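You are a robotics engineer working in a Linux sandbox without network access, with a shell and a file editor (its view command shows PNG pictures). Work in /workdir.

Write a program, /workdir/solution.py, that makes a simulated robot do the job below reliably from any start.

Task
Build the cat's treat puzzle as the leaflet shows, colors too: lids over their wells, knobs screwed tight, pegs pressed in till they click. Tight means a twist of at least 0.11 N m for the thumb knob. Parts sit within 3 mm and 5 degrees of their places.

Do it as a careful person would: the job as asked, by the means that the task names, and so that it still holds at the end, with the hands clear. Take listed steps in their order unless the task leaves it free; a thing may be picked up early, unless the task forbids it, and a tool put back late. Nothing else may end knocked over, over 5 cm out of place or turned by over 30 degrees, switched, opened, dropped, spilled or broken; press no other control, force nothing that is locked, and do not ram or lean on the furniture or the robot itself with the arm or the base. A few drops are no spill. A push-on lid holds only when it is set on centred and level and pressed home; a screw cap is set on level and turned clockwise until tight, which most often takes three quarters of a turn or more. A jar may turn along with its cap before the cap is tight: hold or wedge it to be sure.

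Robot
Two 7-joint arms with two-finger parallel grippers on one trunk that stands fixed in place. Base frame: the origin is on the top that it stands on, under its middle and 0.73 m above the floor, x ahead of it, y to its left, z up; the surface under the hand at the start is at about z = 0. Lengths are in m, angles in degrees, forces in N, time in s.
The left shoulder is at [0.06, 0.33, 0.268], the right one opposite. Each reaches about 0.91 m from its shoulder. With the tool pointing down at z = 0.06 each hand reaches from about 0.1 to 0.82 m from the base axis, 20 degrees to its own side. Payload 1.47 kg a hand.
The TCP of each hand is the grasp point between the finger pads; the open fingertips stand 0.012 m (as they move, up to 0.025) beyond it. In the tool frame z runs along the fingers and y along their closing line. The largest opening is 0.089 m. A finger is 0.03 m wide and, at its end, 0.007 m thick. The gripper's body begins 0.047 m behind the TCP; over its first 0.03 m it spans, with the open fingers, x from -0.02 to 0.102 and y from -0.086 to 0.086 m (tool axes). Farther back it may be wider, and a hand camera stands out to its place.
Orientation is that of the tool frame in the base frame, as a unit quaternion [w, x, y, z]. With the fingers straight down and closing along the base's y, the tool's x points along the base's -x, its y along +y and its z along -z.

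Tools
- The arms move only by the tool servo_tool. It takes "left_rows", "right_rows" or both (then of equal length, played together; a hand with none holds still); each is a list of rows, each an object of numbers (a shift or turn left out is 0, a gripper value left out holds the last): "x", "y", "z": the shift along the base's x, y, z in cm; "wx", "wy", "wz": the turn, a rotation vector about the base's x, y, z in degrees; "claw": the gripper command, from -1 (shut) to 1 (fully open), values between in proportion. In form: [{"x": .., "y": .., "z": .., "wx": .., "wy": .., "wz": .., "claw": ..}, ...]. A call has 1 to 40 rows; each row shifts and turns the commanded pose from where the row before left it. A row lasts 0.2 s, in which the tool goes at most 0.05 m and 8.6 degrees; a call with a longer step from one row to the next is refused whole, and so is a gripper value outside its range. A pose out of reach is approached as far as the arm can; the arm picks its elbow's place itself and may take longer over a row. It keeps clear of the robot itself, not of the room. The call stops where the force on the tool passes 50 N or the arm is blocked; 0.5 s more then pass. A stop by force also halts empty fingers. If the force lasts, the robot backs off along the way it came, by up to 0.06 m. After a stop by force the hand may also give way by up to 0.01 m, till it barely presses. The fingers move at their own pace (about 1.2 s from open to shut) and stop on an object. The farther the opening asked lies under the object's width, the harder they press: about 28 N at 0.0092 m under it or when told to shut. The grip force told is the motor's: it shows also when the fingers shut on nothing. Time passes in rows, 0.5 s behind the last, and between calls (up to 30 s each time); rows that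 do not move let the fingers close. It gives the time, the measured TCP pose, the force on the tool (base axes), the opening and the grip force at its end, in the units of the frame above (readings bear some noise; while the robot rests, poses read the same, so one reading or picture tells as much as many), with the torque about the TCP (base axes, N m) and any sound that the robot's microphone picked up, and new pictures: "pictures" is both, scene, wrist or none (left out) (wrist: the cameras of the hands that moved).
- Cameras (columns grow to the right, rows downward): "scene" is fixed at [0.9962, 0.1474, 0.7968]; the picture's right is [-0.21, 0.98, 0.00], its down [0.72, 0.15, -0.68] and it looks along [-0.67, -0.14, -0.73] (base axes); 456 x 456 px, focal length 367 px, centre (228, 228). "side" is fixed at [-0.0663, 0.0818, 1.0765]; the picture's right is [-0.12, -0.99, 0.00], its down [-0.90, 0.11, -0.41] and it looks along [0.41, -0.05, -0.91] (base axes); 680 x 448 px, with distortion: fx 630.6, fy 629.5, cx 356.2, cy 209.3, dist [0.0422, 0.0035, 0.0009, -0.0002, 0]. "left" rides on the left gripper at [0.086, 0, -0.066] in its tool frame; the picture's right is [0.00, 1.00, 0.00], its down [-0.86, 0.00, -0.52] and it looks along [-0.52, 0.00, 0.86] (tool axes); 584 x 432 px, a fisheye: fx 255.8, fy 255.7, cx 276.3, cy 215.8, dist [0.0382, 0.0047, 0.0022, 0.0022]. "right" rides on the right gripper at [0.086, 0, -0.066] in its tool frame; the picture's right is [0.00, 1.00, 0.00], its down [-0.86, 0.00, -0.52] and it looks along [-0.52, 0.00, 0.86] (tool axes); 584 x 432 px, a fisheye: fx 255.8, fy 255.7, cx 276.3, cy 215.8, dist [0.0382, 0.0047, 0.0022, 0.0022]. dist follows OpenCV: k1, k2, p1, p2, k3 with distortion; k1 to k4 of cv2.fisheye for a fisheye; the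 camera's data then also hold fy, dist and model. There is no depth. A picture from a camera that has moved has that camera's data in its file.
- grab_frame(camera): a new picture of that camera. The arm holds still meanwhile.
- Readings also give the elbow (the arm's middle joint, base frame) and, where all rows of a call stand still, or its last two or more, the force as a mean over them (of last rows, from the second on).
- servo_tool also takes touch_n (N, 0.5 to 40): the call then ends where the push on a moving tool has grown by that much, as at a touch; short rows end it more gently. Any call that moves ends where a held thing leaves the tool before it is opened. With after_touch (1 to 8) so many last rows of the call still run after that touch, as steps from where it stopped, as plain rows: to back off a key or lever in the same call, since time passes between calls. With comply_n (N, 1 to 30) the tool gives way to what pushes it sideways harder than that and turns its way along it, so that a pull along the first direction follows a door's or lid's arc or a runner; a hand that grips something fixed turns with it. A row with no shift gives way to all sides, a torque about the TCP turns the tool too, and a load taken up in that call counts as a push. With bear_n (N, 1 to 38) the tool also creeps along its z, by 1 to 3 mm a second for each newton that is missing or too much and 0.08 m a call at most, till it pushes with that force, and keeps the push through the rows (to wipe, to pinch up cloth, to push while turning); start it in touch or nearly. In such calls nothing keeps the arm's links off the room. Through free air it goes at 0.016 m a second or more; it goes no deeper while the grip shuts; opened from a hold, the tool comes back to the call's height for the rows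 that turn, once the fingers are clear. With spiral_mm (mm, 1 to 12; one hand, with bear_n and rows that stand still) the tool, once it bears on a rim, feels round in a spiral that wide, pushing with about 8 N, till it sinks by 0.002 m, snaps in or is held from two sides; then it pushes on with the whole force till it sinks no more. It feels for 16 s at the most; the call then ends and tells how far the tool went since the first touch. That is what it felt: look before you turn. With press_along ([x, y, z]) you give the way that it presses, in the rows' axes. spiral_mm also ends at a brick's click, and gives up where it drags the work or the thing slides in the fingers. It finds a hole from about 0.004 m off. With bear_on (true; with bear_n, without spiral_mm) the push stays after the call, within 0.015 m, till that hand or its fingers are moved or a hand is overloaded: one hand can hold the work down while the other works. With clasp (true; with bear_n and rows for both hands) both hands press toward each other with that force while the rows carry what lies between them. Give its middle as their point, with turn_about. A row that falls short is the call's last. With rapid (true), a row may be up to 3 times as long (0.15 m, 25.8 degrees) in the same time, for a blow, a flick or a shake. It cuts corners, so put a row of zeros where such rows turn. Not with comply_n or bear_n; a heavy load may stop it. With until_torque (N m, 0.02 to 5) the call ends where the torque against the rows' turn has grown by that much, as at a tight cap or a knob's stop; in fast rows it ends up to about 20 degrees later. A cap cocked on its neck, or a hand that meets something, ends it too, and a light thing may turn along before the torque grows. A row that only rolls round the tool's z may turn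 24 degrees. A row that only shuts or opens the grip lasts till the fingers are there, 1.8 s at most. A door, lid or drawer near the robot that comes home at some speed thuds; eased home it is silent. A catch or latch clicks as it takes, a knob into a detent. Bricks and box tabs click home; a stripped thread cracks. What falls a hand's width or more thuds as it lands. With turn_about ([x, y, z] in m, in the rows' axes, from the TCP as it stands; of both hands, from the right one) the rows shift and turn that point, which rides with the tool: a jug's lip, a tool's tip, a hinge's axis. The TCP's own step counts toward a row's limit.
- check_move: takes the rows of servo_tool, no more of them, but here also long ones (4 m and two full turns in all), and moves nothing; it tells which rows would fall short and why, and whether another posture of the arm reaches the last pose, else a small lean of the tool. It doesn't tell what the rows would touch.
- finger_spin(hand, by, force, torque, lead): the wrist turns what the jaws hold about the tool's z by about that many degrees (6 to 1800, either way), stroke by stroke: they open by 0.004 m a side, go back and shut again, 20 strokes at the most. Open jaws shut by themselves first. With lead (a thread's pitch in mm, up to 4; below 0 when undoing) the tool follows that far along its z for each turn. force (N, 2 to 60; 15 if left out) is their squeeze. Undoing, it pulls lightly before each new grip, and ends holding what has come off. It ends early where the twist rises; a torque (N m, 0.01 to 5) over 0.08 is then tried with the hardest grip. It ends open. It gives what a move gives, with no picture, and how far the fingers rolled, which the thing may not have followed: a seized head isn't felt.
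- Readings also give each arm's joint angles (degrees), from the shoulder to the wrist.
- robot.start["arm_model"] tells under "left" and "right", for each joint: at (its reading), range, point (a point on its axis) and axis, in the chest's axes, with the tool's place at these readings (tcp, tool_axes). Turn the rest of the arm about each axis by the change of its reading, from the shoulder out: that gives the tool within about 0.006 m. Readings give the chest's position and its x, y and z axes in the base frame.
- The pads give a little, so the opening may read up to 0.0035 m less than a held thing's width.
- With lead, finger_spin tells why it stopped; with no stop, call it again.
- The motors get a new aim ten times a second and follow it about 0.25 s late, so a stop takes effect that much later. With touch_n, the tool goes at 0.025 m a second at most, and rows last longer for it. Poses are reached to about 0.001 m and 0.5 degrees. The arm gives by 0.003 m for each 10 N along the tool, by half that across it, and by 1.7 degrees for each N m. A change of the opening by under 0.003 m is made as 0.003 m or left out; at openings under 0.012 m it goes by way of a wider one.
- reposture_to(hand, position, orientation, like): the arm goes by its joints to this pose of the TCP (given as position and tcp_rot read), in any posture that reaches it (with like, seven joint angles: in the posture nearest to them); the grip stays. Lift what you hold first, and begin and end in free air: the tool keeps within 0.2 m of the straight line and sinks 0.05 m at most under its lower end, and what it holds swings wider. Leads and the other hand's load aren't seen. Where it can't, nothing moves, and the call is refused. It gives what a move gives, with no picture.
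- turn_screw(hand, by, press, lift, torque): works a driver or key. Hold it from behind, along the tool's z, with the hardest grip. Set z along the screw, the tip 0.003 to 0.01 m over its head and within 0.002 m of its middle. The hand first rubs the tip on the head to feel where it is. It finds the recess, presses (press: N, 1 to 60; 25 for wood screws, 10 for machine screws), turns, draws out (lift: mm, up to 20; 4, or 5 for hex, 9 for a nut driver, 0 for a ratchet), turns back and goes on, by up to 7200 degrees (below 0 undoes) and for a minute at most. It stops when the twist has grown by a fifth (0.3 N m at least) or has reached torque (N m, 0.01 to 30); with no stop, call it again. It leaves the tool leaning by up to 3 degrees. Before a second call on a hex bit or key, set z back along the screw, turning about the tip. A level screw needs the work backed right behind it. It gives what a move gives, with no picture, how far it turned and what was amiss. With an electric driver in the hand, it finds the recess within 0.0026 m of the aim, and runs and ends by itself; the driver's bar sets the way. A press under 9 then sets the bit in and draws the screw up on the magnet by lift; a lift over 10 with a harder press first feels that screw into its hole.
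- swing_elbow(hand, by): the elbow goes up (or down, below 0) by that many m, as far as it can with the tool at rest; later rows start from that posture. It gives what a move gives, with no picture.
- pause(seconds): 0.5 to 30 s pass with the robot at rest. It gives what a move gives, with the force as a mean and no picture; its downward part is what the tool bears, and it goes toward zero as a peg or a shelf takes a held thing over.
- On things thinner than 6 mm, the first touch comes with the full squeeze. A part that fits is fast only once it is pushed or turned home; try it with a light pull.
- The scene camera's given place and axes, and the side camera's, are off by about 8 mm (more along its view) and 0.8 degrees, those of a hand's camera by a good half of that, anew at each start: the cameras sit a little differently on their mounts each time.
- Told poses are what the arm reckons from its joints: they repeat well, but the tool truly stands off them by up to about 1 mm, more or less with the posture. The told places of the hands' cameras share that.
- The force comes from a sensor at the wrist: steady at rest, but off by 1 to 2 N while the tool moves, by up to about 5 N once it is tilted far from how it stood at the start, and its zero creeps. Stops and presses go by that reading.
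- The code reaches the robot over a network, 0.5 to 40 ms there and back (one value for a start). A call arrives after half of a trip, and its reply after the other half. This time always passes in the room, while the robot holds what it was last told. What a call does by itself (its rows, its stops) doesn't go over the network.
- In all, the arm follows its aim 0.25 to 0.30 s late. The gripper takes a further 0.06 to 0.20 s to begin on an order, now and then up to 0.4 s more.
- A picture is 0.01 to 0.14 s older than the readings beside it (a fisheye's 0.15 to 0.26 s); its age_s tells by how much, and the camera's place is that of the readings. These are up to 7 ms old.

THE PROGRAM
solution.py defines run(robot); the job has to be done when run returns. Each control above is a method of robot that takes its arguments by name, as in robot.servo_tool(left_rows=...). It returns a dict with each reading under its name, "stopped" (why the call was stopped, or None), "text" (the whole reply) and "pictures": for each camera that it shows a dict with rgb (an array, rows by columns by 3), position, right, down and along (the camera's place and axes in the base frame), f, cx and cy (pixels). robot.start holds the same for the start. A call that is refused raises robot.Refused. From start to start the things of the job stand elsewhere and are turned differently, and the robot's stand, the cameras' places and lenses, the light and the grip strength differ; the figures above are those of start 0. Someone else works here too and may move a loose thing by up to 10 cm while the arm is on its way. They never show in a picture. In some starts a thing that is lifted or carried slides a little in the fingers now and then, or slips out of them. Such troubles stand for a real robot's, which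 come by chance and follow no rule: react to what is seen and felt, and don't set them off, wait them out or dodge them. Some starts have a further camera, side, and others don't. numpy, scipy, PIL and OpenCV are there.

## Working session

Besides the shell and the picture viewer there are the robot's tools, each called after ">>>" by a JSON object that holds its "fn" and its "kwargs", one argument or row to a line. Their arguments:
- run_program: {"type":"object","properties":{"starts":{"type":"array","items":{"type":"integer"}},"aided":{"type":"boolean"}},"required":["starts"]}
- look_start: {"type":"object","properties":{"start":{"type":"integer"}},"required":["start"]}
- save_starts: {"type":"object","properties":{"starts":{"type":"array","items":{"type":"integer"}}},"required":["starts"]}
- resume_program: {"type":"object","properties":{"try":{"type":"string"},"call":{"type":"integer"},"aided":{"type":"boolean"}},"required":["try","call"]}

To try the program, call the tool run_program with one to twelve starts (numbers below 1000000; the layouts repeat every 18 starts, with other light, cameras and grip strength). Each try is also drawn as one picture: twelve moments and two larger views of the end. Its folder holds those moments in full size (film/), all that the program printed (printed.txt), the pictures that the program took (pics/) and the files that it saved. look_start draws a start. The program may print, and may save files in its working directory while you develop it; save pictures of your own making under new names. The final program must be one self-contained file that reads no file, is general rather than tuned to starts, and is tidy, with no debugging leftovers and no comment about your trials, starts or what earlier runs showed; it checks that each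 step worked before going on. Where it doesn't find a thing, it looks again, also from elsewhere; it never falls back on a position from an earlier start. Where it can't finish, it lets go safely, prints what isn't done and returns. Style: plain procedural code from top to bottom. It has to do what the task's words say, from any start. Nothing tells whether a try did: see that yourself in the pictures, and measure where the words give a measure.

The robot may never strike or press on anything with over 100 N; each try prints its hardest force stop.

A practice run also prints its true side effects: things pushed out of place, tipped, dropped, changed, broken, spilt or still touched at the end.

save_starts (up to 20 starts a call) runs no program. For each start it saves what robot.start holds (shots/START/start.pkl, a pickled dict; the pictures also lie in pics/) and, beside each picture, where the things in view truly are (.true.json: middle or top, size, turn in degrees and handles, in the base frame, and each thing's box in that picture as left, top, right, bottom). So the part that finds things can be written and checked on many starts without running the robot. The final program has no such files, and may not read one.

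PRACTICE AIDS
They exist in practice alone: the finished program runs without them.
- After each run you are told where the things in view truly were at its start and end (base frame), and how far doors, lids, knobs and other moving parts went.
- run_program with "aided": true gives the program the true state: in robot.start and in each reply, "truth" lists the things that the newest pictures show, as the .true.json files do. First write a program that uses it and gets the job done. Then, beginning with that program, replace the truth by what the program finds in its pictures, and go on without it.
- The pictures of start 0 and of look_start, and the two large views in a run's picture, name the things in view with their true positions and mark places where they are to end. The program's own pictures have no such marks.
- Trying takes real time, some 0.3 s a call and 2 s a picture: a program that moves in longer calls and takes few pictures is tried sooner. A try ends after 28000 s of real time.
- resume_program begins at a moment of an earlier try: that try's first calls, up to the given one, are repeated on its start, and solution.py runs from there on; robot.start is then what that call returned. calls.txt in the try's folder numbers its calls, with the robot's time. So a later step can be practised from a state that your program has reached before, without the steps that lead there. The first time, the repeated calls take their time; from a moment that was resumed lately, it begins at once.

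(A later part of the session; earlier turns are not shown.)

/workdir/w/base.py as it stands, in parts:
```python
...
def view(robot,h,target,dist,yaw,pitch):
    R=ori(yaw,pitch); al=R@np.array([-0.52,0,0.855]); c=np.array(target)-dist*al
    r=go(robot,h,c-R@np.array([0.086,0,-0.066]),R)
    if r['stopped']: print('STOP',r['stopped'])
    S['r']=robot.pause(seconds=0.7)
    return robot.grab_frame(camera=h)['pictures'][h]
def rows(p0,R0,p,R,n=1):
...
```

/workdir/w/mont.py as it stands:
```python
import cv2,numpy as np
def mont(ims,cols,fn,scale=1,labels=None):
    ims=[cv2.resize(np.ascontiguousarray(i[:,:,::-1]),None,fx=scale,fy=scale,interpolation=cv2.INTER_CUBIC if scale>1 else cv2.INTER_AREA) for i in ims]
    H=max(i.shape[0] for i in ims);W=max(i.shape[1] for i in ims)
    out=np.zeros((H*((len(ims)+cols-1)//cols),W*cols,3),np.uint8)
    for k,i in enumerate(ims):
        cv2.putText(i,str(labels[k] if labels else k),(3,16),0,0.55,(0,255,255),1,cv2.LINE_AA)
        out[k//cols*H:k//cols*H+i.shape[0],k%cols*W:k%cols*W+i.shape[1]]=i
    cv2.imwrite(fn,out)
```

View /workdir/w/v.png

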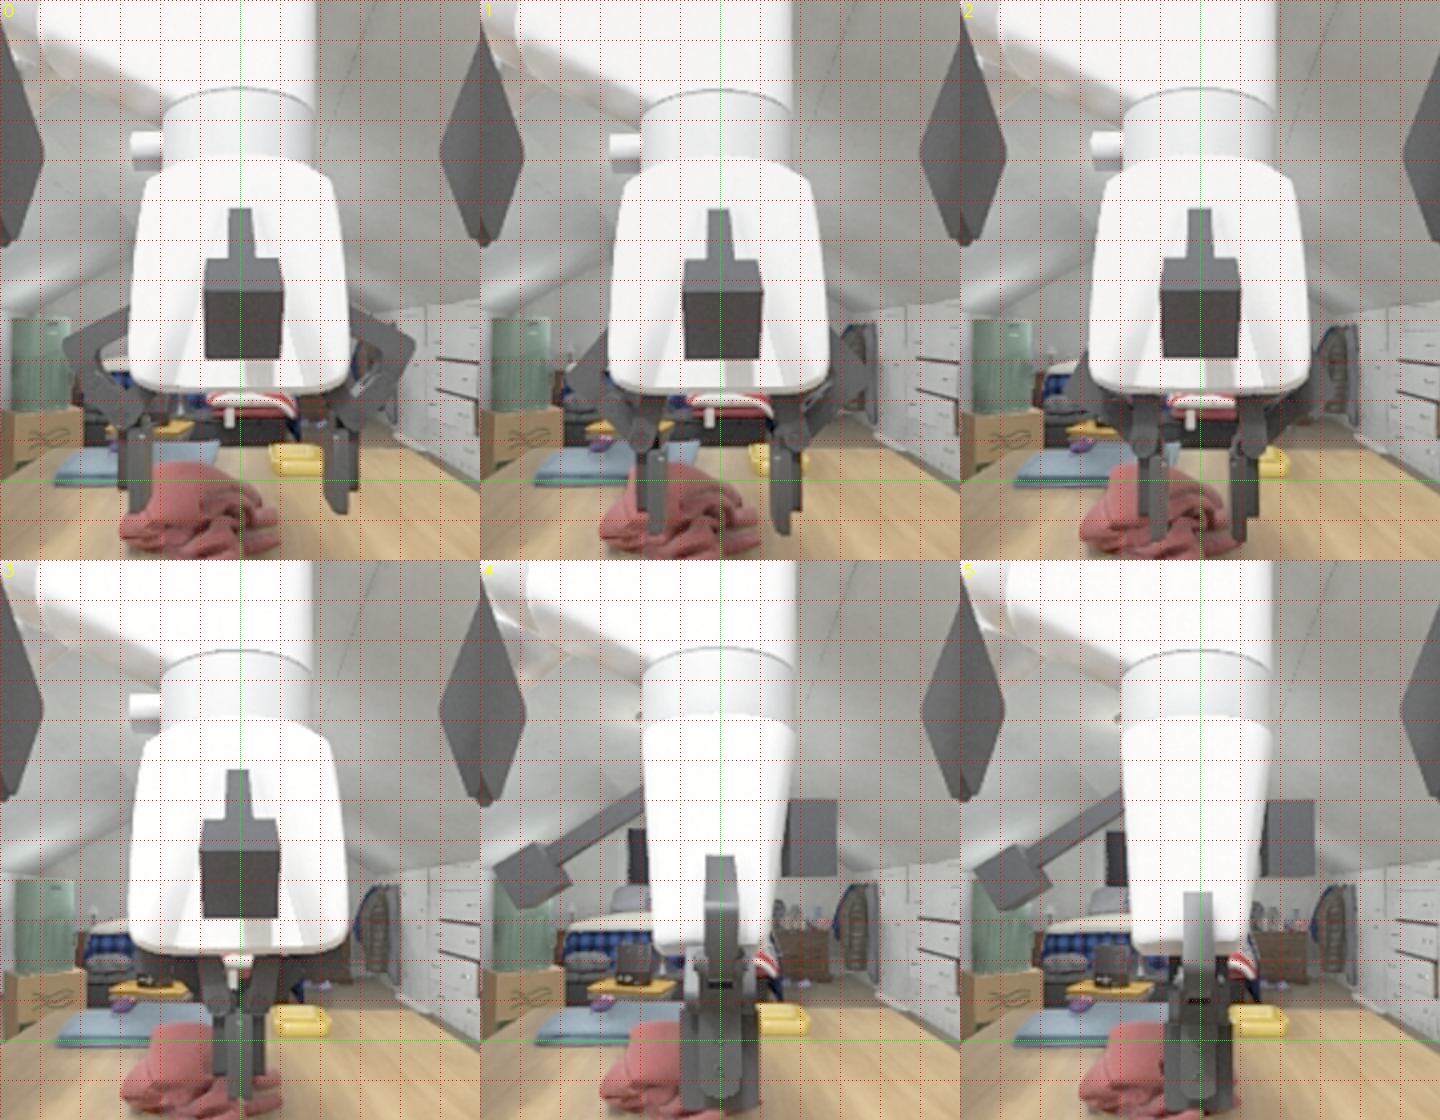

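```bash
cd /workdir/w; cat > kin.py <<'E'
import numpy as np,pickle
from scipy.spatial.transform import Rotation as Rot
st=pickle.load(open('../shots/0/start.pkl','rb'))
def fk(h,q):
    m=st['arm_model'][h];R=np.eye(3);t=np.array(st['chest position'],float);P=[];A=[]
    for p,a,d in zip(np.array(m['point']),np.array(m['axis']),np.radians(np.array(q)-m['at'])):
        a=a/np.linalg.norm(a);P.append(R@p+t);A.append(R@a)
        Rj=Rot.from_rotvec(a*d).as_matrix();t=t+R@(p-Rj@p);R=R@Rj
    return R@m['tcp']+t,R@np.array(m['tool_axes']).T,np.array(P),np.array(A)
def swivel(P):
    s,e,w=P[1],P[3],P[5];n=(w-s)/np.linalg.norm(w-s);v=e-s;v-=n*(v@n);u=np.array([0,0,1.])-n*n[2];u/=np.linalg.norm(u)
    return np.degrees(np.arctan2(np.cross(u,n)@v,u@v))
if __name__=='__main__':
  np.set_printoptions(precision=3,suppress=True,linewidth=200)
  for h in('left','right'):
    p,R,P,A=fk(h,np.zeros(7));print(p,R,P,A,sep='\n')
  for d in pickle.load(open('d0.pkl','rb')):
    p,R,P,A=fk(d[1],d[5]);print(d[1],d[3][0],((p-d[3][0])*1000).round(1),np.degrees(Rot.from_matrix(R@d[3][1].T).magnitude()).round(1),'sw',swivel(P).round(),'el',P[3],d[5])
E
python3 kin.py
```

```text
[-0.041  0.33   1.15 ]
[[-1.  0. -0.]
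 [-0. -1. -0.]
 [-0. -0.  1.]]
[[ 0.06   0.33   0.268]
 [ 0.06   0.33   0.268]
 [ 0.06   0.33   0.561]
 [ 0.113  0.33   0.561]
 [ 0.035  0.33   0.903]
 [ 0.035  0.33   0.903]
 [-0.041  0.33   1.   ]]
[[ 0.  0. -1.]
 [-0.  1.  0.]
 [ 0.  0. -1.]
 [-0.  1. -0.]
 [ 0. -0. -1.]
 [-0.  1. -0.]
 [ 0.  0. -1.]]
[-0.041 -0.33   1.15 ]
[[-1.  0.  0.]
 [-0. -1. -0.]
 [ 0. -0.  1.]]
[[ 0.06  -0.33   0.268]
 [ 0.06  -0.33   0.268]
 [ 0.06  -0.33   0.561]
 [ 0.113 -0.33   0.561]
 [ 0.035 -0.33   0.903]
 [ 0.035 -0.33   0.903]
 [-0.041 -0.33   1.   ]]
[[ 0.  0.  1.]
 [-0.  1.  0.]
 [ 0. -0.  1.]
 [-0.  1. -0.]
 [ 0.  0.  1.]
 [-0.  1. -0.]
 [ 0. -0.  1.]]
left [0.384 0.05  0.213] [0.3 0.4 0. ] 0.0 sw -4.0 el [0.135 0.263 0.548] [52.0, 9.9, -20.0, 107.1, 16.2, 85.4, -152.8]
left [0.366 0.12  0.136] [ 0.1  0.2 -0.5] 0.0 sw 2.0 el [0.088 0.323 0.564] [51.6, -5.1, -19.8, 137.2, 4.4, 56.5, -150.5]
left [ 0.365 -0.02   0.136] [0.2 0.1 0.3] 0.1 sw -2.0 el [0.126 0.248 0.546] [57.0, 10.6, -11.5, 118.9, 10.5, 58.1, -141.0]
left [0.334 0.019 0.179] [ 0.3  0.7 -0.7] 0.1 sw 1.0 el [0.075 0.322 0.565] [58.3, -7.2, -9.5, 133.4, -1.6, 53.6, -84.9]
left [0.365 0.005 0.178] [ 0.4  0.7 -0.2] 0.0 sw 0.0 el [0.092 0.297 0.562] [54.7, -1.2, -8.0, 127.0, -0.2, 54.2, -43.0]
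left [0.364 0.119 0.135] [0.3 0.2 0.3] 0.1 sw 10.0 el [0.054 0.386 0.56 ] [56.3, -18.6, -29.5, 154.4, 16.6, 33.5, -76.2]
left [0.366 0.02  0.136] [-0.5  0.4 -0.3] 0.1 sw 2.0 el [0.086 0.323 0.564] [64.4, -6.0, -23.1, 144.2, 24.9, 30.4, -69.1]
left [0.368 0.046 0.184] [-0.2  0.   0. ] 0.1 sw 2.0 el [0.043 0.358 0.564] [48.7, -16.2, -6.2, 146.3, -2.1, 34.7, -0.9]
left [0.37  0.049 0.184] [0.1 0.3 0.2] 0.1 sw -2.0 el [0.04  0.335 0.565] [37.5, -13.7, 8.5, 142.4, -13.0, 41.1, 55.2]
left [0.365 0.046 0.184] [-0.1  0.4 -0.2] 0.1 sw 6.0 el [0.065 0.36  0.564] [59.9, -14.0, -21.1, 141.6, 9.8, 42.4, -58.2]
left [0.205 0.259 0.109] [ 0.1  0.5 -0.3] 0.1 sw 77.0 el [-0.07   0.598  0.281] [56.3, -94.0, -50.5, 181.4, -48.0, 88.8, -32.4]
left [0.195 0.242 0.108] [-0.4  0.2 -0.3] 0.1 sw 64.0 el [0.055 0.622 0.327] [82.1, -86.0, -42.4, 180.2, -50.4, 92.1, -52.6]
left [0.252 0.354 0.109] [-0.4  0.1 -0.3] 0.1 sw 94.0 el [-0.08   0.592  0.247] [52.8, -98.9, -62.0, 171.8, -63.4, 102.7, -89.8]
left [0.319 0.442 0.148] [-0.3  0.2 -0.3] 0.1 sw 97.0 el [-0.05   0.607  0.274] [59.4, -93.6, -62.6, 152.6, -66.9, 105.6, -100.5]
left [0.319 0.448 0.148] [0.4 0.5 0. ] 0.1 sw 100.0 el [-0.046  0.608  0.257] [60.2, -96.8, -62.4, 151.9, -68.2, 108.6, -146.0]
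left [0.325 0.439 0.147] [-0.2  0.2 -0.1] 0.0 sw 83.0 el [-0.064  0.593  0.332] [55.4, -81.9, -63.6, 152.5, -62.6, 94.9, -58.6]
left [0.326 0.387 0.148] [ 0.   0.1 -0.2] 0.1 sw 58.0 el [0.023 0.577 0.431] [71.5, -62.2, -55.8, 157.6, -64.2, 95.7, -36.8]
left [0.475 0.263 0.182] [0.1 0.2 0. ] 0.1 sw 45.0 el [0.186 0.477 0.494] [114.9, -41.0, -81.5, 122.7, -55.2, 87.8, -34.6]
left [0.462 0.302 0.195] [-0.2  0.4 -0.3] 0.1 sw 71.0 el [0.14  0.579 0.41 ] [97.0, -64.5, -70.2, 128.5, -57.9, 88.4, -85.3]
left [0.495 0.315 0.195] [0.3 0.6 0.1] 0.1 sw 78.0 el [0.23  0.546 0.383] [117.5, -68.8, -79.4, 101.8, -53.0, 109.6, -134.7]
left [0.414 0.315 0.178] [-0.1  0.2 -0.5] 0.1 sw 87.0 el [0.033 0.624 0.307] [75.7, -87.1, -62.0, 158.9, -83.2, 83.2, -122.8]
right [0.384 0.051 0.212] [-0.4  0.7 -0.4] 0.1 sw 10.0 el [ 0.156 -0.201  0.518] [60.9, 23.2, -23.6, 90.5, 24.0, 89.4, -147.4]
right [0.367 0.119 0.138] [-0.1  0.1 -0.3] 0.1 sw 9.0 el [ 0.134 -0.177  0.513] [70.5, 25.0, -20.8, 99.7, 18.0, 64.3, -137.9]
right [ 0.364 -0.019  0.136] [0.4 0.3 0.1] 0.1 sw 3.0 el [ 0.111 -0.265  0.554] [69.0, 6.4, -27.1, 125.0, 11.7, 57.3, -145.2]
right [0.333 0.081 0.177] [ 0.6 -0.3 -0.3] 0.1 sw 3.0 el [ 0.098 -0.246  0.551] [78.0, 8.3, -22.4, 116.3, 3.3, 56.3, -80.9]
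right [0.365 0.095 0.177] [-0.3  0.1 -0. ] 0.1 sw 7.0 el [ 0.103 -0.218  0.54 ] [81.5, 14.4, -29.5, 109.6, 8.5, 58.0, -41.6]
right [0.365 0.081 0.136] [-0.  -0.2 -0.2] 0.1 sw 3.0 el [ 0.103 -0.253  0.552] [75.7, 7.5, -25.2, 130.0, 30.7, 30.9, -63.8]
right [ 0.365 -0.02   0.135] [0.2 0.7 0.4] 0.1 sw -3.0 el [ 0.088 -0.325  0.564] [69.6, -6.2, -28.3, 144.3, 25.2, 30.0, -69.8]
right [0.368 0.053 0.183] [ 0.4 -0.4 -0. ] 0.1 sw -1.0 el [ 0.088 -0.298  0.562] [65.2, -2.0, -13.6, 131.8, -3.6, 35.4, 9.3]
right [0.369 0.051 0.185] [ 0.4 -0.   0. ] 0.1 sw 0.0 el [ 0.092 -0.282  0.56 ] [64.6, 1.1, -9.5, 125.9, -16.9, 45.5, 66.0]
right [0.365 0.054 0.184] [ 0.1 -0.7 -0.7] 0.2 sw -0.0 el [ 0.094 -0.292  0.561] [61.4, -0.3, -13.2, 128.6, 15.1, 41.3, -52.0]
right [ 0.219 -0.141  0.082] [ 0.1  0.4 -0.1] 0.1 sw -3.0 el [ 0.002 -0.418  0.546] [53.9, -30.8, -5.3, 171.8, -4.0, 38.9, -37.5]
right [ 0.214 -0.127  0.082] [-0.   0.6  0.2] 0.1 sw 1.0 el [ 0.023 -0.389  0.557] [60.1, -23.7, 2.7, 166.6, -20.0, 43.7, -57.1]
right [ 0.366 -0.24   0.082] [0.3 0.4 0.3] 0.1 sw -10.0 el [ 0.057 -0.382  0.561] [50.4, -16.3, -36.5, 158.1, -16.1, 36.1, -107.1]
right [ 0.383 -0.235  0.079] [ 0.2  0.1 -0.2] 0.1 sw 1.0 el [ 0.113 -0.313  0.56 ] [61.9, 0.9, -47.7, 141.7, 5.6, 52.6, -169.5]
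right [ 0.385 -0.349  0.078] [-0.3 -0.2 -0.3] 0.1 sw -7.0 el [ 0.105 -0.369  0.559] [78.3, -7.3, -81.4, 143.9, -10.0, 52.5, -175.1]
right [ 0.36  -0.348  0.083] [-0.9  0.  -0.8] 0.1 sw -14.0 el [ 0.016 -0.401  0.554] [35.4, -23.0, -38.0, 162.8, -39.2, 38.8, -78.9]
right [ 0.469 -0.235  0.124] [-0.5 -0.  -0.2] 0.1 sw -1.0 el [ 0.108 -0.322  0.561] [53.5, -0.9, -40.5, 136.3, -0.3, 44.5, -97.0]
right [ 0.485 -0.248  0.127] [0.3 0.5 0.2] 0.2 sw 4.0 el [ 0.164 -0.292  0.544] [29.5, 12.1, -20.6, 118.4, 6.7, 65.1, -175.2]
right [ 0.548 -0.074  0.143] [0.5 0.1 0.4] 0.1 sw 9.0 el [ 0.176 -0.205  0.512] [53.7, 25.2, -22.0, 100.9, -12.0, 60.4, -70.1]
right [ 0.494 -0.068  0.173] [-0.4 -0.3 -0.7] 0.2 sw 1.0 el [ 0.115 -0.282  0.556] [52.5, 4.2, -16.3, 125.7, -23.7, 41.5, -107.1]
```

```bash
mkdir -p /workdir/w/src; cd /workdir/w/src; cat > 00_head.py <<'E'
"""Builds the cat's treat puzzle in the order of its leaflet.

The hand cameras are calibrated on the holes of the puzzle base. Each part is then found by its
colour, measured by fitting its shape to two pictures, gripped where the hand is clear, measured
again between the fingers, set in by touch and checked. Pegs lie on their sides, so one hand picks
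them up and passes them head first to the other, which presses them in.

Lengths are in m and angles in degrees. A pose is a pair (position, rotation matrix).
"""
import itertools

import cv2
import numpy as np
from scipy.ndimage import map_coordinates
from scipy.optimize import least_squares
from scipy.spatial.transform import Rotation

HANDS = ("left", "right")
OTHER = {"left": "right", "right": "left"}
SIDE = {"left": 1.0, "right": -1.0}
UP = np.array([0.0, 0.0, 1.0])
DOWN = np.diag([-1.0, 1.0, -1.0])
FULL_OPENING = 0.0888
CAMERA_IN_TOOL = np.array([0.086, 0.0, -0.066])
CAMERA_AXIS = np.array([-0.518, 0.0, 0.855])

# The puzzle base, about the middle of its top: x away from the robot, y to the left.
BASE_HALF = np.array([0.100, 0.150])
BASE_THICKNESS = 0.024
SOCKETS = [(0.068, 0.112), (0.068, 0.032)]
PEG_HOLES = [(0.072, -0.040), (0.072, -0.120), (0.040, -0.080), (0.005, -0.120)]
LID_WELLS = [(0.002, 0.082), (0.002, -0.015)]
STUDS = [(0.002, 0.124), (0.002, 0.027)]
CUP_WELLS = [(-0.062, 0.100), (-0.062, 0.020), (-0.062, -0.060)]
OPENINGS = ([(xy, 0.0103, "square") for xy in SOCKETS] + [(xy, 0.0062, "round") for xy in PEG_HOLES]
            + [(xy, 0.0158, "round") for xy in LID_WELLS] + [(xy, 0.0216, "round") for xy in CUP_WELLS])
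MAT_THICKNESS = 0.009

state = {}


# ---------------------------------------------------------------- geometry

def unit(v):
    return v / (np.linalg.norm(v, axis=-1, keepdims=True) + 1e-12)


def turn(*degrees):
    """The rotation matrix of a rotation vector."""
    return cv2.Rodrigues(np.radians(np.array(degrees, float).ravel()))[0]


def turn_between(first, second):
    """The rotation vector that takes one orientation to another."""
    return np.degrees(Rotation.from_matrix(second @ first.T).as_rotvec())


def heading(v):
    return np.degrees(np.arctan2(v[1], v[0]))


def tilt_of(axis):
    return np.degrees(np.arccos(np.clip(axis[2], -1, 1)))


def wrapped(angle, period=360.0):
    return (angle + period / 2) % period - period / 2


def pointing(yaw, pitch=0.0):
    """Fingers down, turned by yaw; a positive pitch raises the camera's side of the hand."""
    return turn(0, 0, yaw) @ turn(0, pitch, 0) @ DOWN


def placed(pose, points):
    return np.asarray(points) @ pose[1].T + pose[0]


def chained(outer, inner):
    return placed(outer, inner[0]), outer[1] @ inner[1]


def inverse(pose):
    return -pose[1].T @ pose[0], pose[1].T


def shifted(pose, by):
    return pose[0] + by, pose[1]


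def nudged(pose, change):
    """The pose shifted by change[:3] and turned about its own origin by change[3:] (radians)."""
    return pose[0] + change[:3], cv2.Rodrigues(np.array(change[3:6], float))[0] @ pose[1]


def ring(radius, z=0.0, count=36, centre=(0.0, 0.0)):
    t = np.arange(count) * 2 * np.pi / count
    return np.c_[centre[0] + radius * np.cos(t), centre[1] + radius * np.sin(t), np.full(count, z)]


def box_points(low, high, spacing):
    """Points on the faces of a box."""
    axes = [np.linspace(min(a, b), max(a, b), 2 + int(abs(b - a) / spacing)) for a, b in zip(low, high)]
    grid = np.stack(np.meshgrid(*axes, indexing="ij"), -1)
    outer = np.ones(grid.shape[:3], bool)
    outer[1:-1, 1:-1, 1:-1] = False
    return grid[outer]


def fingertip(opening):
    """How far the fingertips stand beyond the TCP."""
    return 0.025 - 0.0547 + np.sqrt(0.0547 ** 2 - ((opening - 0.018) / 2) ** 2)


def hand_boxes(opening):
    """The gripper as boxes (low corner, high corner) in the tool frame; the fingers come first."""
    tip, inner, outer = fingertip(opening), opening / 2, 0.053 + 0.39 * opening
    middle = (inner + 0.02 + outer) / 2
    finger = [((-0.015, inner, tip - 0.045), (0.015, inner + 0.007, tip)),
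              ((-0.008, inner + 0.007, tip - 0.045), (0.008, inner + 0.014, tip - 0.011)),
              ((-0.016, inner + 0.001, tip - 0.065), (0.016, inner + 0.020, tip - 0.037)),
              ((-0.009, inner + 0.020, -0.075), (0.009, middle, tip - 0.048)),
              ((-0.009, middle, -0.080), (0.009, outer, tip - 0.062))]
    boxes = [(np.array(low) * [1, s, 1], np.array(high) * [1, s, 1]) for low, high in finger for s in (1, -1)]
    body = [((-0.027, -0.056, -0.100), (0.027, 0.056, -0.045)), ((-0.040, -0.053, -0.200), (0.040, 0.053, -0.100)),
            ((-0.060, -0.025, -0.122), (-0.030, 0.025, -0.080)), ((0.072, -0.017, -0.100), (0.110, 0.017, -0.050)),
            ((-0.050, -0.050, -0.295), (0.050, 0.050, -0.200))]
    return boxes + [(np.array(low), np.array(high)) for low, high in body]


E
sed -i 's/turn(0, 0, yaw) @ turn(0, pitch, 0) @ DOWN/turn(0, 0, yaw) @ turn(0, -pitch, 0) @ DOWN/' 00_head.py
cat > 10_arm.py <<'E'
# ---------------------------------------------------------------- arms

def command(name, **arguments):
    """Calls a control of the robot and keeps its readings."""
    reply = getattr(state["robot"], name)(**arguments)
    if "left_position" in reply:
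        state["reading"] = reply
    return reply


def reading(hand, name):
    return np.array(state["reading"][f"{hand}_{name}"], float)


def tool_pose(hand):
    w, x, y, z = reading(hand, "tcp_rot")
    return reading(hand, "position"), Rotation.from_quat([x, y, z, w]).as_matrix()


def opening_of(hand):
    return float(reading(hand, "width"))


def claw_for(opening):
    return float(np.clip(2 * opening / FULL_OPENING - 1, -1, 1))


def arm_at(hand, joints):
    """The tool's pose, and a point and the axis of each joint, for these joint angles."""
    model = state["robot"].start["arm_model"][hand]
    frame, points, axes = state["chest"], [], []
    for point, axis, angle in zip(model["point"], model["axis"], np.asarray(joints) - model["at"]):
        point, axis = np.array(point), unit(np.array(axis))
        points.append(placed(frame, point))
        axes.append(frame[1] @ axis)
        rotation = turn(axis * angle)
        frame = chained(frame, (point - rotation @ point, rotation))
    return chained(frame, (np.array(model["tcp"]), np.array(model["tool_axes"]).T)), np.array(points), np.array(axes)


def joint_room(hand, joints):
    """Each joint's distance from the nearer end of its range."""
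    limits = np.array(state["robot"].start["arm_model"][hand]["range"])
    return np.minimum(joints - limits[:, 0], limits[:, 1] - joints)


def joints_for(hand, pose, seed):
    """Joint angles near the seed that reach the pose, the last one wound into its range, or None."""
    joints = np.array(seed, float)
    for _ in range(40):
        tool, points, axes = arm_at(hand, joints)
        error = np.r_[pose[0] - tool[0], 0.25 * np.radians(turn_between(tool[1], pose[1]))]
        if np.linalg.norm(error) < 5e-4:
            joints[6] = wrapped(joints[6])
            return joints
        jacobian = np.c_[np.cross(axes, tool[0] - points), 0.25 * axes].T
        step = np.degrees(jacobian.T @ np.linalg.solve(jacobian @ jacobian.T + 2e-4 * np.eye(6), error))
        joints += step * min(1.0, 25.0 / np.abs(step).max())
    return None


def easy_joints(hand, pose):
    """The posture with the elbow up that reaches the pose, or None."""
    shoulder = arm_at(hand, np.zeros(7))[1][0]
    wrist = placed(pose, [0, 0, -0.247])
    bearing = -SIDE[hand] * heading(wrist - shoulder)
    seed = np.array([bearing + 15, -10, -15, 130, 0, 60, 0.0])
    tool, _, axes = arm_at(hand, seed)
    x = tool[1].T @ pose[1][:, 0]
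    seed[6] = np.sign(axes[6] @ tool[1][:, 2]) * heading(x)
    return joints_for(hand, pose, seed)


def as_row(shift, rotation):
    return dict(zip(("x", "y", "z", "wx", "wy", "wz"), map(float, np.r_[100 * shift, rotation])))


def rows_through(poses, step=0.03, swing=7.0, ease=True):
    """Rows along straight lines through the poses, slower at both ends of each line."""
    rows = []
    for start, end in zip(poses, poses[1:]):
        shift, rotation = end[0] - start[0], turn_between(start[1], end[1])
        count = int(np.ceil(max(np.linalg.norm(shift) / step, np.linalg.norm(rotation) / swing, 1e-6)))
        shares = np.r_[0.5, np.ones(count - 1), 0.5] if ease and count > 1 else np.ones(count)
        rows += [as_row(shift * share, rotation * share) for share in shares / shares.sum()]
    return rows


def play(hand, rows, **options):
    """Runs any number of rows; tells why they stopped early, or None."""
    for first in range(0, len(rows), 40):
        stopped = command("servo_tool", **{f"{hand}_rows": rows[first:first + 40]}, **options)["stopped"]
        if stopped:
            return stopped
    return None


def move(hand, *poses, step=0.03, swing=7.0, opening=None, **options):
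    rows = rows_through([tool_pose(hand), *poses], step, swing, ease="touch_n" not in options)
    if opening is not None:
        rows[0]["claw"] = claw_for(opening)
    return play(hand, rows, **options)


def set_opening(hand, opening):
    command("servo_tool", **{f"{hand}_rows": [{"claw": claw_for(opening)}]})


def in_reach(hand, *poses):
    """Whether the arm, from its present posture, can follow straight lines through the poses."""
    rows = rows_through([tool_pose(hand), *poses], step=1.0, swing=90.0, ease=False)
    return "fall short" not in command("check_move", **{f"{hand}_rows": rows})["text"]


def winding(hand, start, end, joints):
    """Poses from start to end that turn the hand the way its last joint allows, and the joints there."""
    goal = joints_for(hand, end, joints)
    if goal is None:
        goal = easy_joints(hand, end)
    if goal is None:
        return [end], joints
    count = 1 + int(np.abs(goal - joints).max() / 100)
    between = [(start[0] + share * (end[0] - start[0]), arm_at(hand, joints + share * (goal - joints))[0][1])
               for share in np.arange(1, count) / count]
    return between + [end], goal


E
cat > 20_cam.py <<'E'
# ---------------------------------------------------------------- cameras

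def as_view(hand, picture):
    """A hand camera's picture, with the camera's pose as told and the hand's pose and opening."""
    u, _, v = np.linalg.svd(np.array([picture["right"], picture["down"], picture["along"]]).T)
    view = dict(picture, hand=hand, told=(np.array(picture["position"]), u @ v), tool=tool_pose(hand),
                opening=opening_of(hand))
    return mounted(view, state["mount"][hand])


def mounted(view, mount):
    """The view with its camera corrected by a shift and a turn in the camera's own axes."""
    return dict(view, pose=chained(view["told"], nudged((np.zeros(3), np.eye(3)), mount)))


def shoot(hand):
    command("pause", seconds=0.6)
    return as_view(hand, command("grab_frame", camera=hand)["pictures"][hand])


def fisheye_gain(view, angle):
    return np.polyval(np.r_[view["dist"][::-1], 1.0], angle ** 2)


def pixels_of(view, points):
    local = (np.asarray(points) - view["pose"][0]) @ view["pose"][1]
    radius = np.hypot(local[..., 0], local[..., 1]) + 1e-12
    angle = np.arctan2(radius, local[..., 2])
    scale = (angle * fisheye_gain(view, angle) / radius)[..., None]
    return local[..., :2] * scale * [view["f"], view["fy"]] + [view["cx"], view["cy"]]


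def rays_of(view, pixels):
    flat = (np.asarray(pixels, float) - [view["cx"], view["cy"]]) / [view["f"], view["fy"]]
    radius = np.linalg.norm(flat, axis=-1, keepdims=True) + 1e-12
    angle = radius
    for _ in range(6):
        angle = radius / fisheye_gain(view, angle)
    return np.concatenate([flat / radius * np.sin(angle), np.cos(angle)], -1) @ view["pose"][1].T


def points_at_height(view, pixels, z):
    rays = rays_of(view, pixels)
    return view["pose"][0] + rays * ((z - view["pose"][0][2]) / np.minimum(rays[..., 2:], -1e-3))


def paint_hull(mask, view, points, value=1):
    """Fills the outline of those points that lie before the camera."""
    points = points[unit(points - view["pose"][0]) @ view["pose"][1][:, 2] > 0.1]
    if len(points) > 2:
        cv2.fillConvexPoly(mask, cv2.convexHull(np.round(pixels_of(view, points)).astype(np.int32)), value)


def open_pixels(view, margin=3):
    """The pixels inside the lens circle that the camera's own hand does not hide."""
    height, width = view["rgb"].shape[:2]
    rows, columns = np.mgrid[:height, :width]
    hidden = (np.hypot(columns - view["cx"], rows - view["cy"]) > 1.1 * view["f"]).astype(np.uint8)
    for low, high in hand_boxes(view["opening"])[:11]:
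        paint_hull(hidden, view, placed(view["tool"], box_points(low, high, 0.02)))
    hidden[[0, -1]] = 1
    hidden[:, [0, -1]] = 1
    return cv2.dilate(hidden, np.ones((2 * margin + 1,) * 2, np.uint8)) == 0


def sampled(image, pixels):
    """The image at these pixels, interpolated; 0 outside."""
    where = [pixels[..., 1], pixels[..., 0]]
    if image.ndim == 2:
        return map_coordinates(image.astype(np.float32), where, order=1)
    return np.stack([map_coordinates(image[..., k].astype(np.float32), where, order=1) for k in range(3)], -1)


def edges_near(image, pixels, normals, reach):
    """Where the image rises most steeply along each normal, how steeply, and whether within reach."""
    offsets = np.arange(-reach - 0.5, reach + 0.51, 0.5)
    profile = sampled(image, pixels[:, None] + offsets[:, None] * normals[:, None])
    slope = profile[:, 2:] - profile[:, :-2]
    best = slope.argmax(1)
    inner = np.clip(best, 1, slope.shape[1] - 2)
    before, peak, after = (slope[np.arange(len(best)), inner + k] for k in (-1, 0, 1))
    fine = np.clip(0.5 * (before - after) / np.minimum(before - 2 * peak + after, -1e-9), -1, 1)
    return pixels + (offsets[inner + 1] + 0.5 * fine)[:, None] * normals, peak, best == inner


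def looking_at(target, distance, yaw, pitch):
    """The tool's pose that puts the target in the middle of its camera's picture."""
    rotation = pointing(yaw, pitch)
    return np.asarray(target) - rotation @ (CAMERA_IN_TOOL + distance * CAMERA_AXIS), rotation


# ---------------------------------------------------------------- the puzzle base

def on_base(xy, z=0.0):
    return placed(state["base"], [xy[0], xy[1], z])


def rim_of(centre, half, shape):
    """Points on the rim of an opening, and the directions from there onto the wood."""
    if shape == "round":
        outward = ring(1.0, count=24)
        return outward * half + [*centre, 0], outward
    half = np.r_[np.ones(2) * half, 0]
    sides = ring(1.0, count=4).round()
    along = np.linspace(-0.7, 0.7, 6) if half[0] < 0.05 else np.linspace(-0.9, 0.9, 18)
    points = [(side + s * np.cross(UP, side)) * half + [*centre, 0] for side in sides for s in along]
    return np.array(points), np.repeat(sides, len(along), 0)


def base_rims():
    rims = [rim_of(*opening) for opening in OPENINGS]
    points, outward = rim_of((0, 0), BASE_HALF, "square")
    return np.vstack([r[0] for r in rims] + [points]), np.vstack([r[1] for r in rims] + [-outward])


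def wood_at(xy):
    """1 where a point of the base's plane lies on its top, else 0."""
    wood = (np.abs(xy) < BASE_HALF).all(-1)
    for centre, half, shape in OPENINGS:
        wood &= np.linalg.norm(xy - centre, ord=2 if shape == "round" else np.inf, axis=-1) > half
    return wood.astype(np.float32)


def detail_of(image, weight, blur=6):
    """The image less its local mean, where it has weight."""
    mean = cv2.GaussianBlur(image * weight, (0, 0), blur) / (cv2.GaussianBlur(weight, (0, 0), blur) + 1e-3)
    return (image - mean) * weight


def match_base(view, centre, span, yaws, heights):
    """The pose at which the base's pattern of holes best matches the picture, and how well."""
    cell = 0.002
    redness = np.log(view["rgb"][..., 0] + 12.0)
    usable = open_pixels(view, margin=10)
    reach = np.arange(-96, 97) * cell
    local = np.stack(np.meshgrid(reach, reach, indexing="ij"), -1)
    patterns = []
    for yaw in yaws:
        xy = local @ turn(0, 0, yaw)[:2, :2]
        patterns.append(detail_of(wood_at(xy), (np.abs(xy) < BASE_HALF + 0.008).all(-1).astype(np.float32)))
    wide = np.arange(-96 - int(span / cell), 97 + int(span / cell)) * cell
    best = (None, -1.0)
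    for z in heights:
        grid = np.stack(np.meshgrid(centre[0] + wide, centre[1] + wide, [z], indexing="ij"), -1)[:, :, 0]
        pixels = pixels_of(view, grid)
        detail = np.tanh(3 * detail_of(sampled(redness, pixels), sampled(usable, pixels)))
        for yaw, pattern in zip(yaws, patterns):
            scores = cv2.matchTemplate(detail, pattern, cv2.TM_CCORR) / (pattern ** 2).sum()
            i, j = np.unravel_index(scores.argmax(), scores.shape)
            if scores[i, j] > best[1]:
                best = ((grid[i + 96, j + 96], turn(0, 0, yaw)), float(scores[i, j]))
    return best


def rim_edges(view, pose, rims, reach, usable):
    """The rim points that show as an edge in the picture: (points, their pixels, the edges' normals)."""
    points, outward = rims
    pixels = pixels_of(view, placed(pose, points))
    along = unit(pixels_of(view, placed(pose, points + 1e-4 * np.cross(outward, UP))) - pixels)
    normals = along[:, ::-1] * [1, -1]
    normals *= np.sign(((pixels_of(view, placed(pose, points + 1e-4 * outward)) - pixels) * normals).sum(1))[:, None]
    red = cv2.GaussianBlur(view["rgb"][..., 0].astype(np.float32), (0, 0), 0.7)
    found, slope, within = edges_near(red, pixels, normals, reach)
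    keep = within & (slope > 1 + 0.05 * sampled(red, found + 2 * normals)) & (sampled(usable, pixels) > 0.99)
    return points[keep], found[keep], normals[keep]


def rim_errors(view, pose, edges):
    points, found, normals = edges
    return ((pixels_of(view, placed(pose, points)) - found) * normals).sum(1)


def fit_rims(view, pose, rims, usable, reaches, stiffness):
    """Moves the pose till the rims lie on the picture's edges; gives it and the edges that agree."""
    change = np.zeros(6)
    for reach in reaches:
        edges = rim_edges(view, nudged(pose, change), rims, reach, usable)
        change = least_squares(lambda c: np.r_[rim_errors(view, nudged(pose, c), edges), c * stiffness], change,
                               loss="cauchy", f_scale=max(0.3, reach / 6), x_scale=1e-3, max_nfev=25).x
    pose = nudged(pose, change)
    agree = np.abs(rim_errors(view, pose, edges)) < 0.7
    return pose, tuple(part[agree] for part in edges)


def fit_mount(hand, sightings):
    """Solves for the camera's place on its hand, and for the base's pose as this arm reckons it."""
    def errors(values):
        pose = nudged(state["base"], values[6:])
        misses = [rim_errors(mounted(view, values[:6]), pose, edges) for view, edges in sightings]
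        return np.concatenate(misses + [values[:6] * 20, values[9:11] * 1000])

    fit = least_squares(errors, np.zeros(12), loss="soft_l1", f_scale=0.3, x_scale=1e-3)
    state["mount"][hand] = fit.x[:6]
    return nudged(state["base"], fit.x[6:]), float(np.median(np.abs(fit.fun)))


def sight_base(view):
    """The base's rims in a picture from a camera that may not be calibrated yet, or None."""
    (position, rotation), yaw = state["base"], heading(state["base"][1][:, 0])
    pose, score = match_base(view, position, 0.03, yaw + np.arange(-3, 3.1, 1.5),
                             position[2] + np.arange(-0.012, 0.0121, 0.004))
    pose, edges = fit_rims(view, pose, base_rims(), open_pixels(view, margin=14), (6, 4, 3, 2), 10)
    return (pose, edges) if len(edges[0]) > 130 else None


E
cd ..; cat > lib.py <<'E'
import glob,os,pickle,json,time,types
_d=os.path.dirname(os.path.abspath(__file__))
exec(''.join(open(f).read() for f in sorted(glob.glob(_d+'/src/*.py'))))
from mont import mont
np.set_printoptions(precision=4,suppress=True,linewidth=200)
def fake(s):
    st=pickle.load(open(f'{_d}/../shots/{s}/start.pkl','rb'))
    state.update(robot=types.SimpleNamespace(start=st),reading=st,mount={h:np.zeros(6) for h in HANDS},chest=(np.array(st['chest position']),np.array(st['chest axes']).T))
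    return st
def truth(s):
    T={}
    for f in sorted(glob.glob(f'{_d}/../shots/{s}/pics/*.true.json')):
        for t in json.load(open(f))['things']: T[(t['name'],tuple(t['centre']))]=t
    return list(T.values())
E
cat > t1.py <<'E'
from lib import *
for s in range(18):
    st=fake(s);tb=[t for t in truth(s) if t['name']=='puzzle base'][0]
    o=[]
    for h in HANDS:
        v=as_view(h,st['pictures'][h]);t=time.time()
        p,sc=match_base(v,[.4,0],.3,np.arange(0,360,4),[.033])
        state['base']=p;r=sight_base(v)
        o+=[(p[0]-tb['centre']).round(3),round(heading(p[1][:,0])),round(sc,2),r and (r[0][0]-tb['centre']).round(3),r and len(r[1][0]),round(time.time()-t,1)]
    print(s,*o)
D=pickle.load(open('d1.pkl','rb'));fake(0)
for h in HANDS:
    state['base']=(np.array([.365,.05,.033]),np.eye(3));sg=[]
    for d in D:
        if d[0]=='base' and d[1]==h:
            state['reading']=d[6];v=as_view(h,d[2]);r=sight_base(v);print(r and len(r[1][0]),end=' ');sg.append((v,r[1]))
    for idx in (range(10),[0,4,8],[0,3,6,8],[1,4,7]):
        b,e=fit_mount(h,[sg[i] for i in idx]);print(h,state['mount'][h]*1000,b[0],turn_between(np.eye(3),b[1]),e)
    fit_mount(h,sg)
pickle.dump(state['mount'],open('cal0.pkl','wb'))
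E
python3 t1.py
```

```text
0 [-0.001  0.     0.   ] 0 0.71 [-0.003  0.001  0.006] 299 1.6 [-0.001 -0.004  0.   ] 0 1.32 [-0.001 -0.002 -0.001] 325 1.3
1 [0.001 0.006 0.   ] 0 0.97 [-0.     0.006  0.003] 322 1.6 [-0.007 -0.002  0.   ] 0 0.73 [-0.008 -0.008  0.009] 316 1.6
2 [-0.005 -0.004  0.   ] 0 0.96 [-0.004 -0.004  0.002] 333 1.5 [-0.007  0.     0.   ] 0 0.93 [-0.006  0.001 -0.001] 293 1.6
3 [0.003 0.008 0.   ] 0 1.25 [ 0.004  0.006 -0.009] 333 1.6 [-0.001  0.006  0.   ] 0 0.76 [-0.002  0.001  0.005] 295 1.6
4 [-0.001  0.002  0.   ] 0 1.11 [-0.002  0.002 -0.001] 319 1.6 [-0.003  0.006  0.   ] 0 0.49 [-0.007 -0.001  0.009] 232 1.6
5 [-0.001 -0.004  0.   ] 0 1.08 [-0.001 -0.003  0.003] 336 1.6 [ 0.013 -0.002  0.   ] 0 1.09 [ 0.013 -0.    -0.002] 310 1.5
6 [-0.003  0.004  0.   ] 0 0.57 [-0.005  0.003  0.011] 322 1.5 [0.003 0.002 0.   ] 0 0.63 [ 0.    -0.004  0.007] 296 1.6
7 [0.001 0.    0.   ] 0 1.14 [ 0.001 -0.     0.001] 333 1.6 [0.001 0.006 0.   ] 0 0.8 [-0.     0.006  0.003] 243 1.6
8 [-0.001 -0.002  0.   ] 0 1.17 [-0.001 -0.002  0.   ] 336 1.6 [-0.003  0.002  0.   ] 0 0.84 [-0.003 -0.001  0.005] 287 1.6
9 [-0.001  0.004  0.   ] 0 1.23 [-0.001  0.004  0.002] 336 1.4 [-0.007  0.006  0.   ] 0 1.05 [-0.008  0.004  0.004] 336 1.5
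10 [-0.003 -0.004  0.   ] 0 0.85 [-0.002 -0.002  0.007] 330 1.5 [-0.003  0.002  0.   ] 0 1.06 [-0.002  0.002  0.001] 315 1.6
11 [-0.003 -0.008  0.   ] 0 0.84 [-0.004 -0.006  0.007] 336 1.6 [ 0.003 -0.004  0.   ] 0 1.13 [ 0.002 -0.001 -0.003] 302 1.6
12 [0.003 0.    0.   ] 0 0.69 [0.001 0.002 0.008] 321 1.6 [-0.007  0.006  0.   ] 0 0.53 [-0.011  0.005  0.012] 299 1.5
13 [-0.001  0.01   0.   ] 0 0.81 [ 0.     0.008 -0.016] 336 1.6 [ 0.005 -0.012  0.   ] 0 0.99 [ 0.006 -0.01  -0.002] 326 1.6
14 [-0.001 -0.006  0.   ] 0 0.8 [-0.001 -0.005  0.006] 336 1.6 [-0.005  0.008  0.   ] 0 0.63 [-0.006  0.002  0.008] 305 1.5
15 [-0.001 -0.002  0.   ] 0 1.23 [ 0.    -0.002 -0.001] 336 1.6 [-0.001 -0.002  0.   ] 0 1.04 [-0.001 -0.    -0.001] 305 1.6
16 [0.005 0.004 0.   ] 0 1.27 [ 0.004  0.004 -0.001] 332 1.5 [ 0.001 -0.004  0.   ] 0 1.24 [ 0.001 -0.003 -0.002] 319 1.6
17 [-0.001 -0.002  0.   ] 0 0.99 [-0.003  0.     0.004] 333 1.6 [-0.005 -0.004  0.   ] 0 1.18 [-0.004 -0.004 -0.001] 304 1.6
271 299 298 317 321 236 200 304 299 317 left [-1.9833 -2.1671  4.664  -5.2655  7.8033  1.7296] [0.3643 0.0512 0.0341] [ 0.0693 -0.0524  0.1372] 0.1306977445802286
left [-1.7866 -1.921   4.374  -4.9489  6.9979  8.5176] [0.3644 0.0512 0.0343] [ 0.0114 -0.0071 -0.2524] 0.10421236160109593
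left [-1.9174 -2.2314  4.5702 -5.7966  7.4526  5.5522] [0.3644 0.0512 0.0342] [ 0.0503 -0.0234 -0.0758] 0.11701309627654069
left [-2.0476 -2.361   5.2207 -4.7397  8.2998  1.1642] [0.3643 0.0512 0.0333] [ 0.036  -0.0317  0.1566] 0.09397541900590235
270 297 296 323 322 175 266 287 301 316 right [-1.5359  0.2868 -0.7175 -2.0256  6.65    3.9396] [0.3654 0.0488 0.0343] [ 0.0252 -0.0425  0.0305] 0.12579296480946556
right [-2.1675  0.1233 -0.6331 -2.6397  9.0834 -2.0962] [0.3654 0.0488 0.0341] [ 0.0215 -0.0013  0.3847] 0.10097521807140926
right [-1.6639  0.6484 -0.9477 -1.0243  7.2055  2.4602] [0.3654 0.0488 0.0345] [ 0.0344 -0.0052  0.116 ] 0.10890159889000302
right [-1.6654 -0.054  -0.0493 -2.006   7.9572  0.7312] [0.3656 0.0488 0.0334] [ 0.0146 -0.0352  0.2178] 0.1001523393012954
```

```bash
cd /workdir/w; cat >> lib.py <<'E'
def ortho(v,x0,x1,y0,y1,z,res,grid=None):
    X,Y=np.meshgrid(np.arange(x1,x0,-res),np.arange(y1,y0,-res),indexing='ij')
    uv=pixels_of(v,np.stack([X,Y,X*0+z],-1)).astype(np.float32)
    im=cv2.remap(v['rgb'],uv[...,0],uv[...,1],cv2.INTER_CUBIC)
    if grid:
        n=int(round(grid/res));im[::n,::4]=(255,0,0);im[::4,::n]=(255,0,0)
    return im
def old(d):
    h=d[1];q=Rotation.from_matrix(d[3][1]).as_quat()
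    state['reading']={h+'_position':d[3][0],h+'_tcp_rot':[q[3],*q[:3]],h+'_width':d[4]}
    return as_view(h,d[2])
def draw(im,v,P,col=(0,255,0),sc=1,off=(0,0),line=False):
    uv=(pixels_of(v,P)-off+0.5)*sc-0.5
    if line: cv2.polylines(im,[np.round(uv*16).astype(np.int32)],True,col,1,cv2.LINE_AA,4)
    else:
        for u in uv: cv2.circle(im,tuple(int(a) for a in np.round(u*16)),12,col,-1,cv2.LINE_AA,4)
def tri(obs):
    A=np.zeros((3,3));b=np.zeros(3)
    for v,uv in obs:
        d=rays_of(v,np.array(uv,float));M=np.eye(3)-np.outer(d,d);A+=M;b+=M@v['pose'][0]
    return np.linalg.solve(A,b)
E
cat > t2.py <<'E'
from lib import *
fake(0);state['mount']=pickle.load(open('cal0.pkl','rb'))
D=pickle.load(open('d0.pkl','rb'));V=[old(d) for d in D]
a=ortho(V[37],.42,.62,-.40,-.10,.025,.0005,.02)
b=ortho(V[18],.42,.62,.2,.5,.025,.0005,.02)
c=ortho(V[39],.5,.7,-.3,0,.0,.0005,.02)
d=ortho(V[14],.1,.5,.3,.9,.0,.001,.05)
e=ortho(V[35],.2,.6,-.8,-.2,.0,.001,.05)
f=ortho(V[9],-.15,.25,-.3,.3,.0,.001,.05)
mont([a,b,c,d,e,f],3,'v.png')
# leaflet plane from the first run
import json
P=[]
for n in ('003','005','008','010'):
    j=json.load(open(f'../runs/003_start0/pics/{n}_left.json'));j['rgb']=cv2.imread(f'../runs/003_start0/pics/{n}_left.png')[:,:,::-1]
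    P.append(old((0,'left',j,(np.zeros(3),np.eye(3)),.08)))
def u(x,y,k): return [583-(x-934*(k%2))/1.6,431-(y-691*(k//2))/1.6]
print('bl',tri([(P[0],u(225,456,0)),(P[1],u(1256,500,1)),(P[2],u(121,1158,2)),(P[3],u(1014,1089,3))]))
print('br',tri([(P[0],u(764,453,0)),(P[1],u(1802,469,1)),(P[2],u(663,1186,2)),(P[3],u(1625,1101,3))]))
print('tl',tri([(P[1],u(1275,72,1)),(P[2],u(143,812,2))]))
print('mid',tri([(P[0],u(494,333,0)),(P[1],u(1582,357,1)),(P[2],u(336,1045,2)),(P[3],u(1248,937,3))]))
print('mid2',tri([(P[0],u(493,206,0)),(P[2],u(339,906,2)),(P[3],u(1262,800,3))]))
for n,c in (('pl',[(565,354),(1649,380),(410,1068),(1331,957)]),('pr',[(702,353),(1760,374),(579,1066),(1525,956)]),('pbl',[(566,454),(1645,480),(414,1176),(1332,1086)])):
    print(n,tri([(P[k],u(*c[k],k)) for k in range(4)]))
E
python3 t2.py
```

```text
bl [0.5615 0.2618 0.0035]
br [ 0.5614 -0.1612  0.005 ]
tl [0.7111 0.2626 0.2683]
mid [0.609  0.0502 0.086 ]
mid2 [0.6489 0.049  0.1655]
pl [0.6016 0.0013 0.0736]
pr [ 0.6025 -0.1029  0.0736]
pbl [0.5678 0.0004 0.0135]
```

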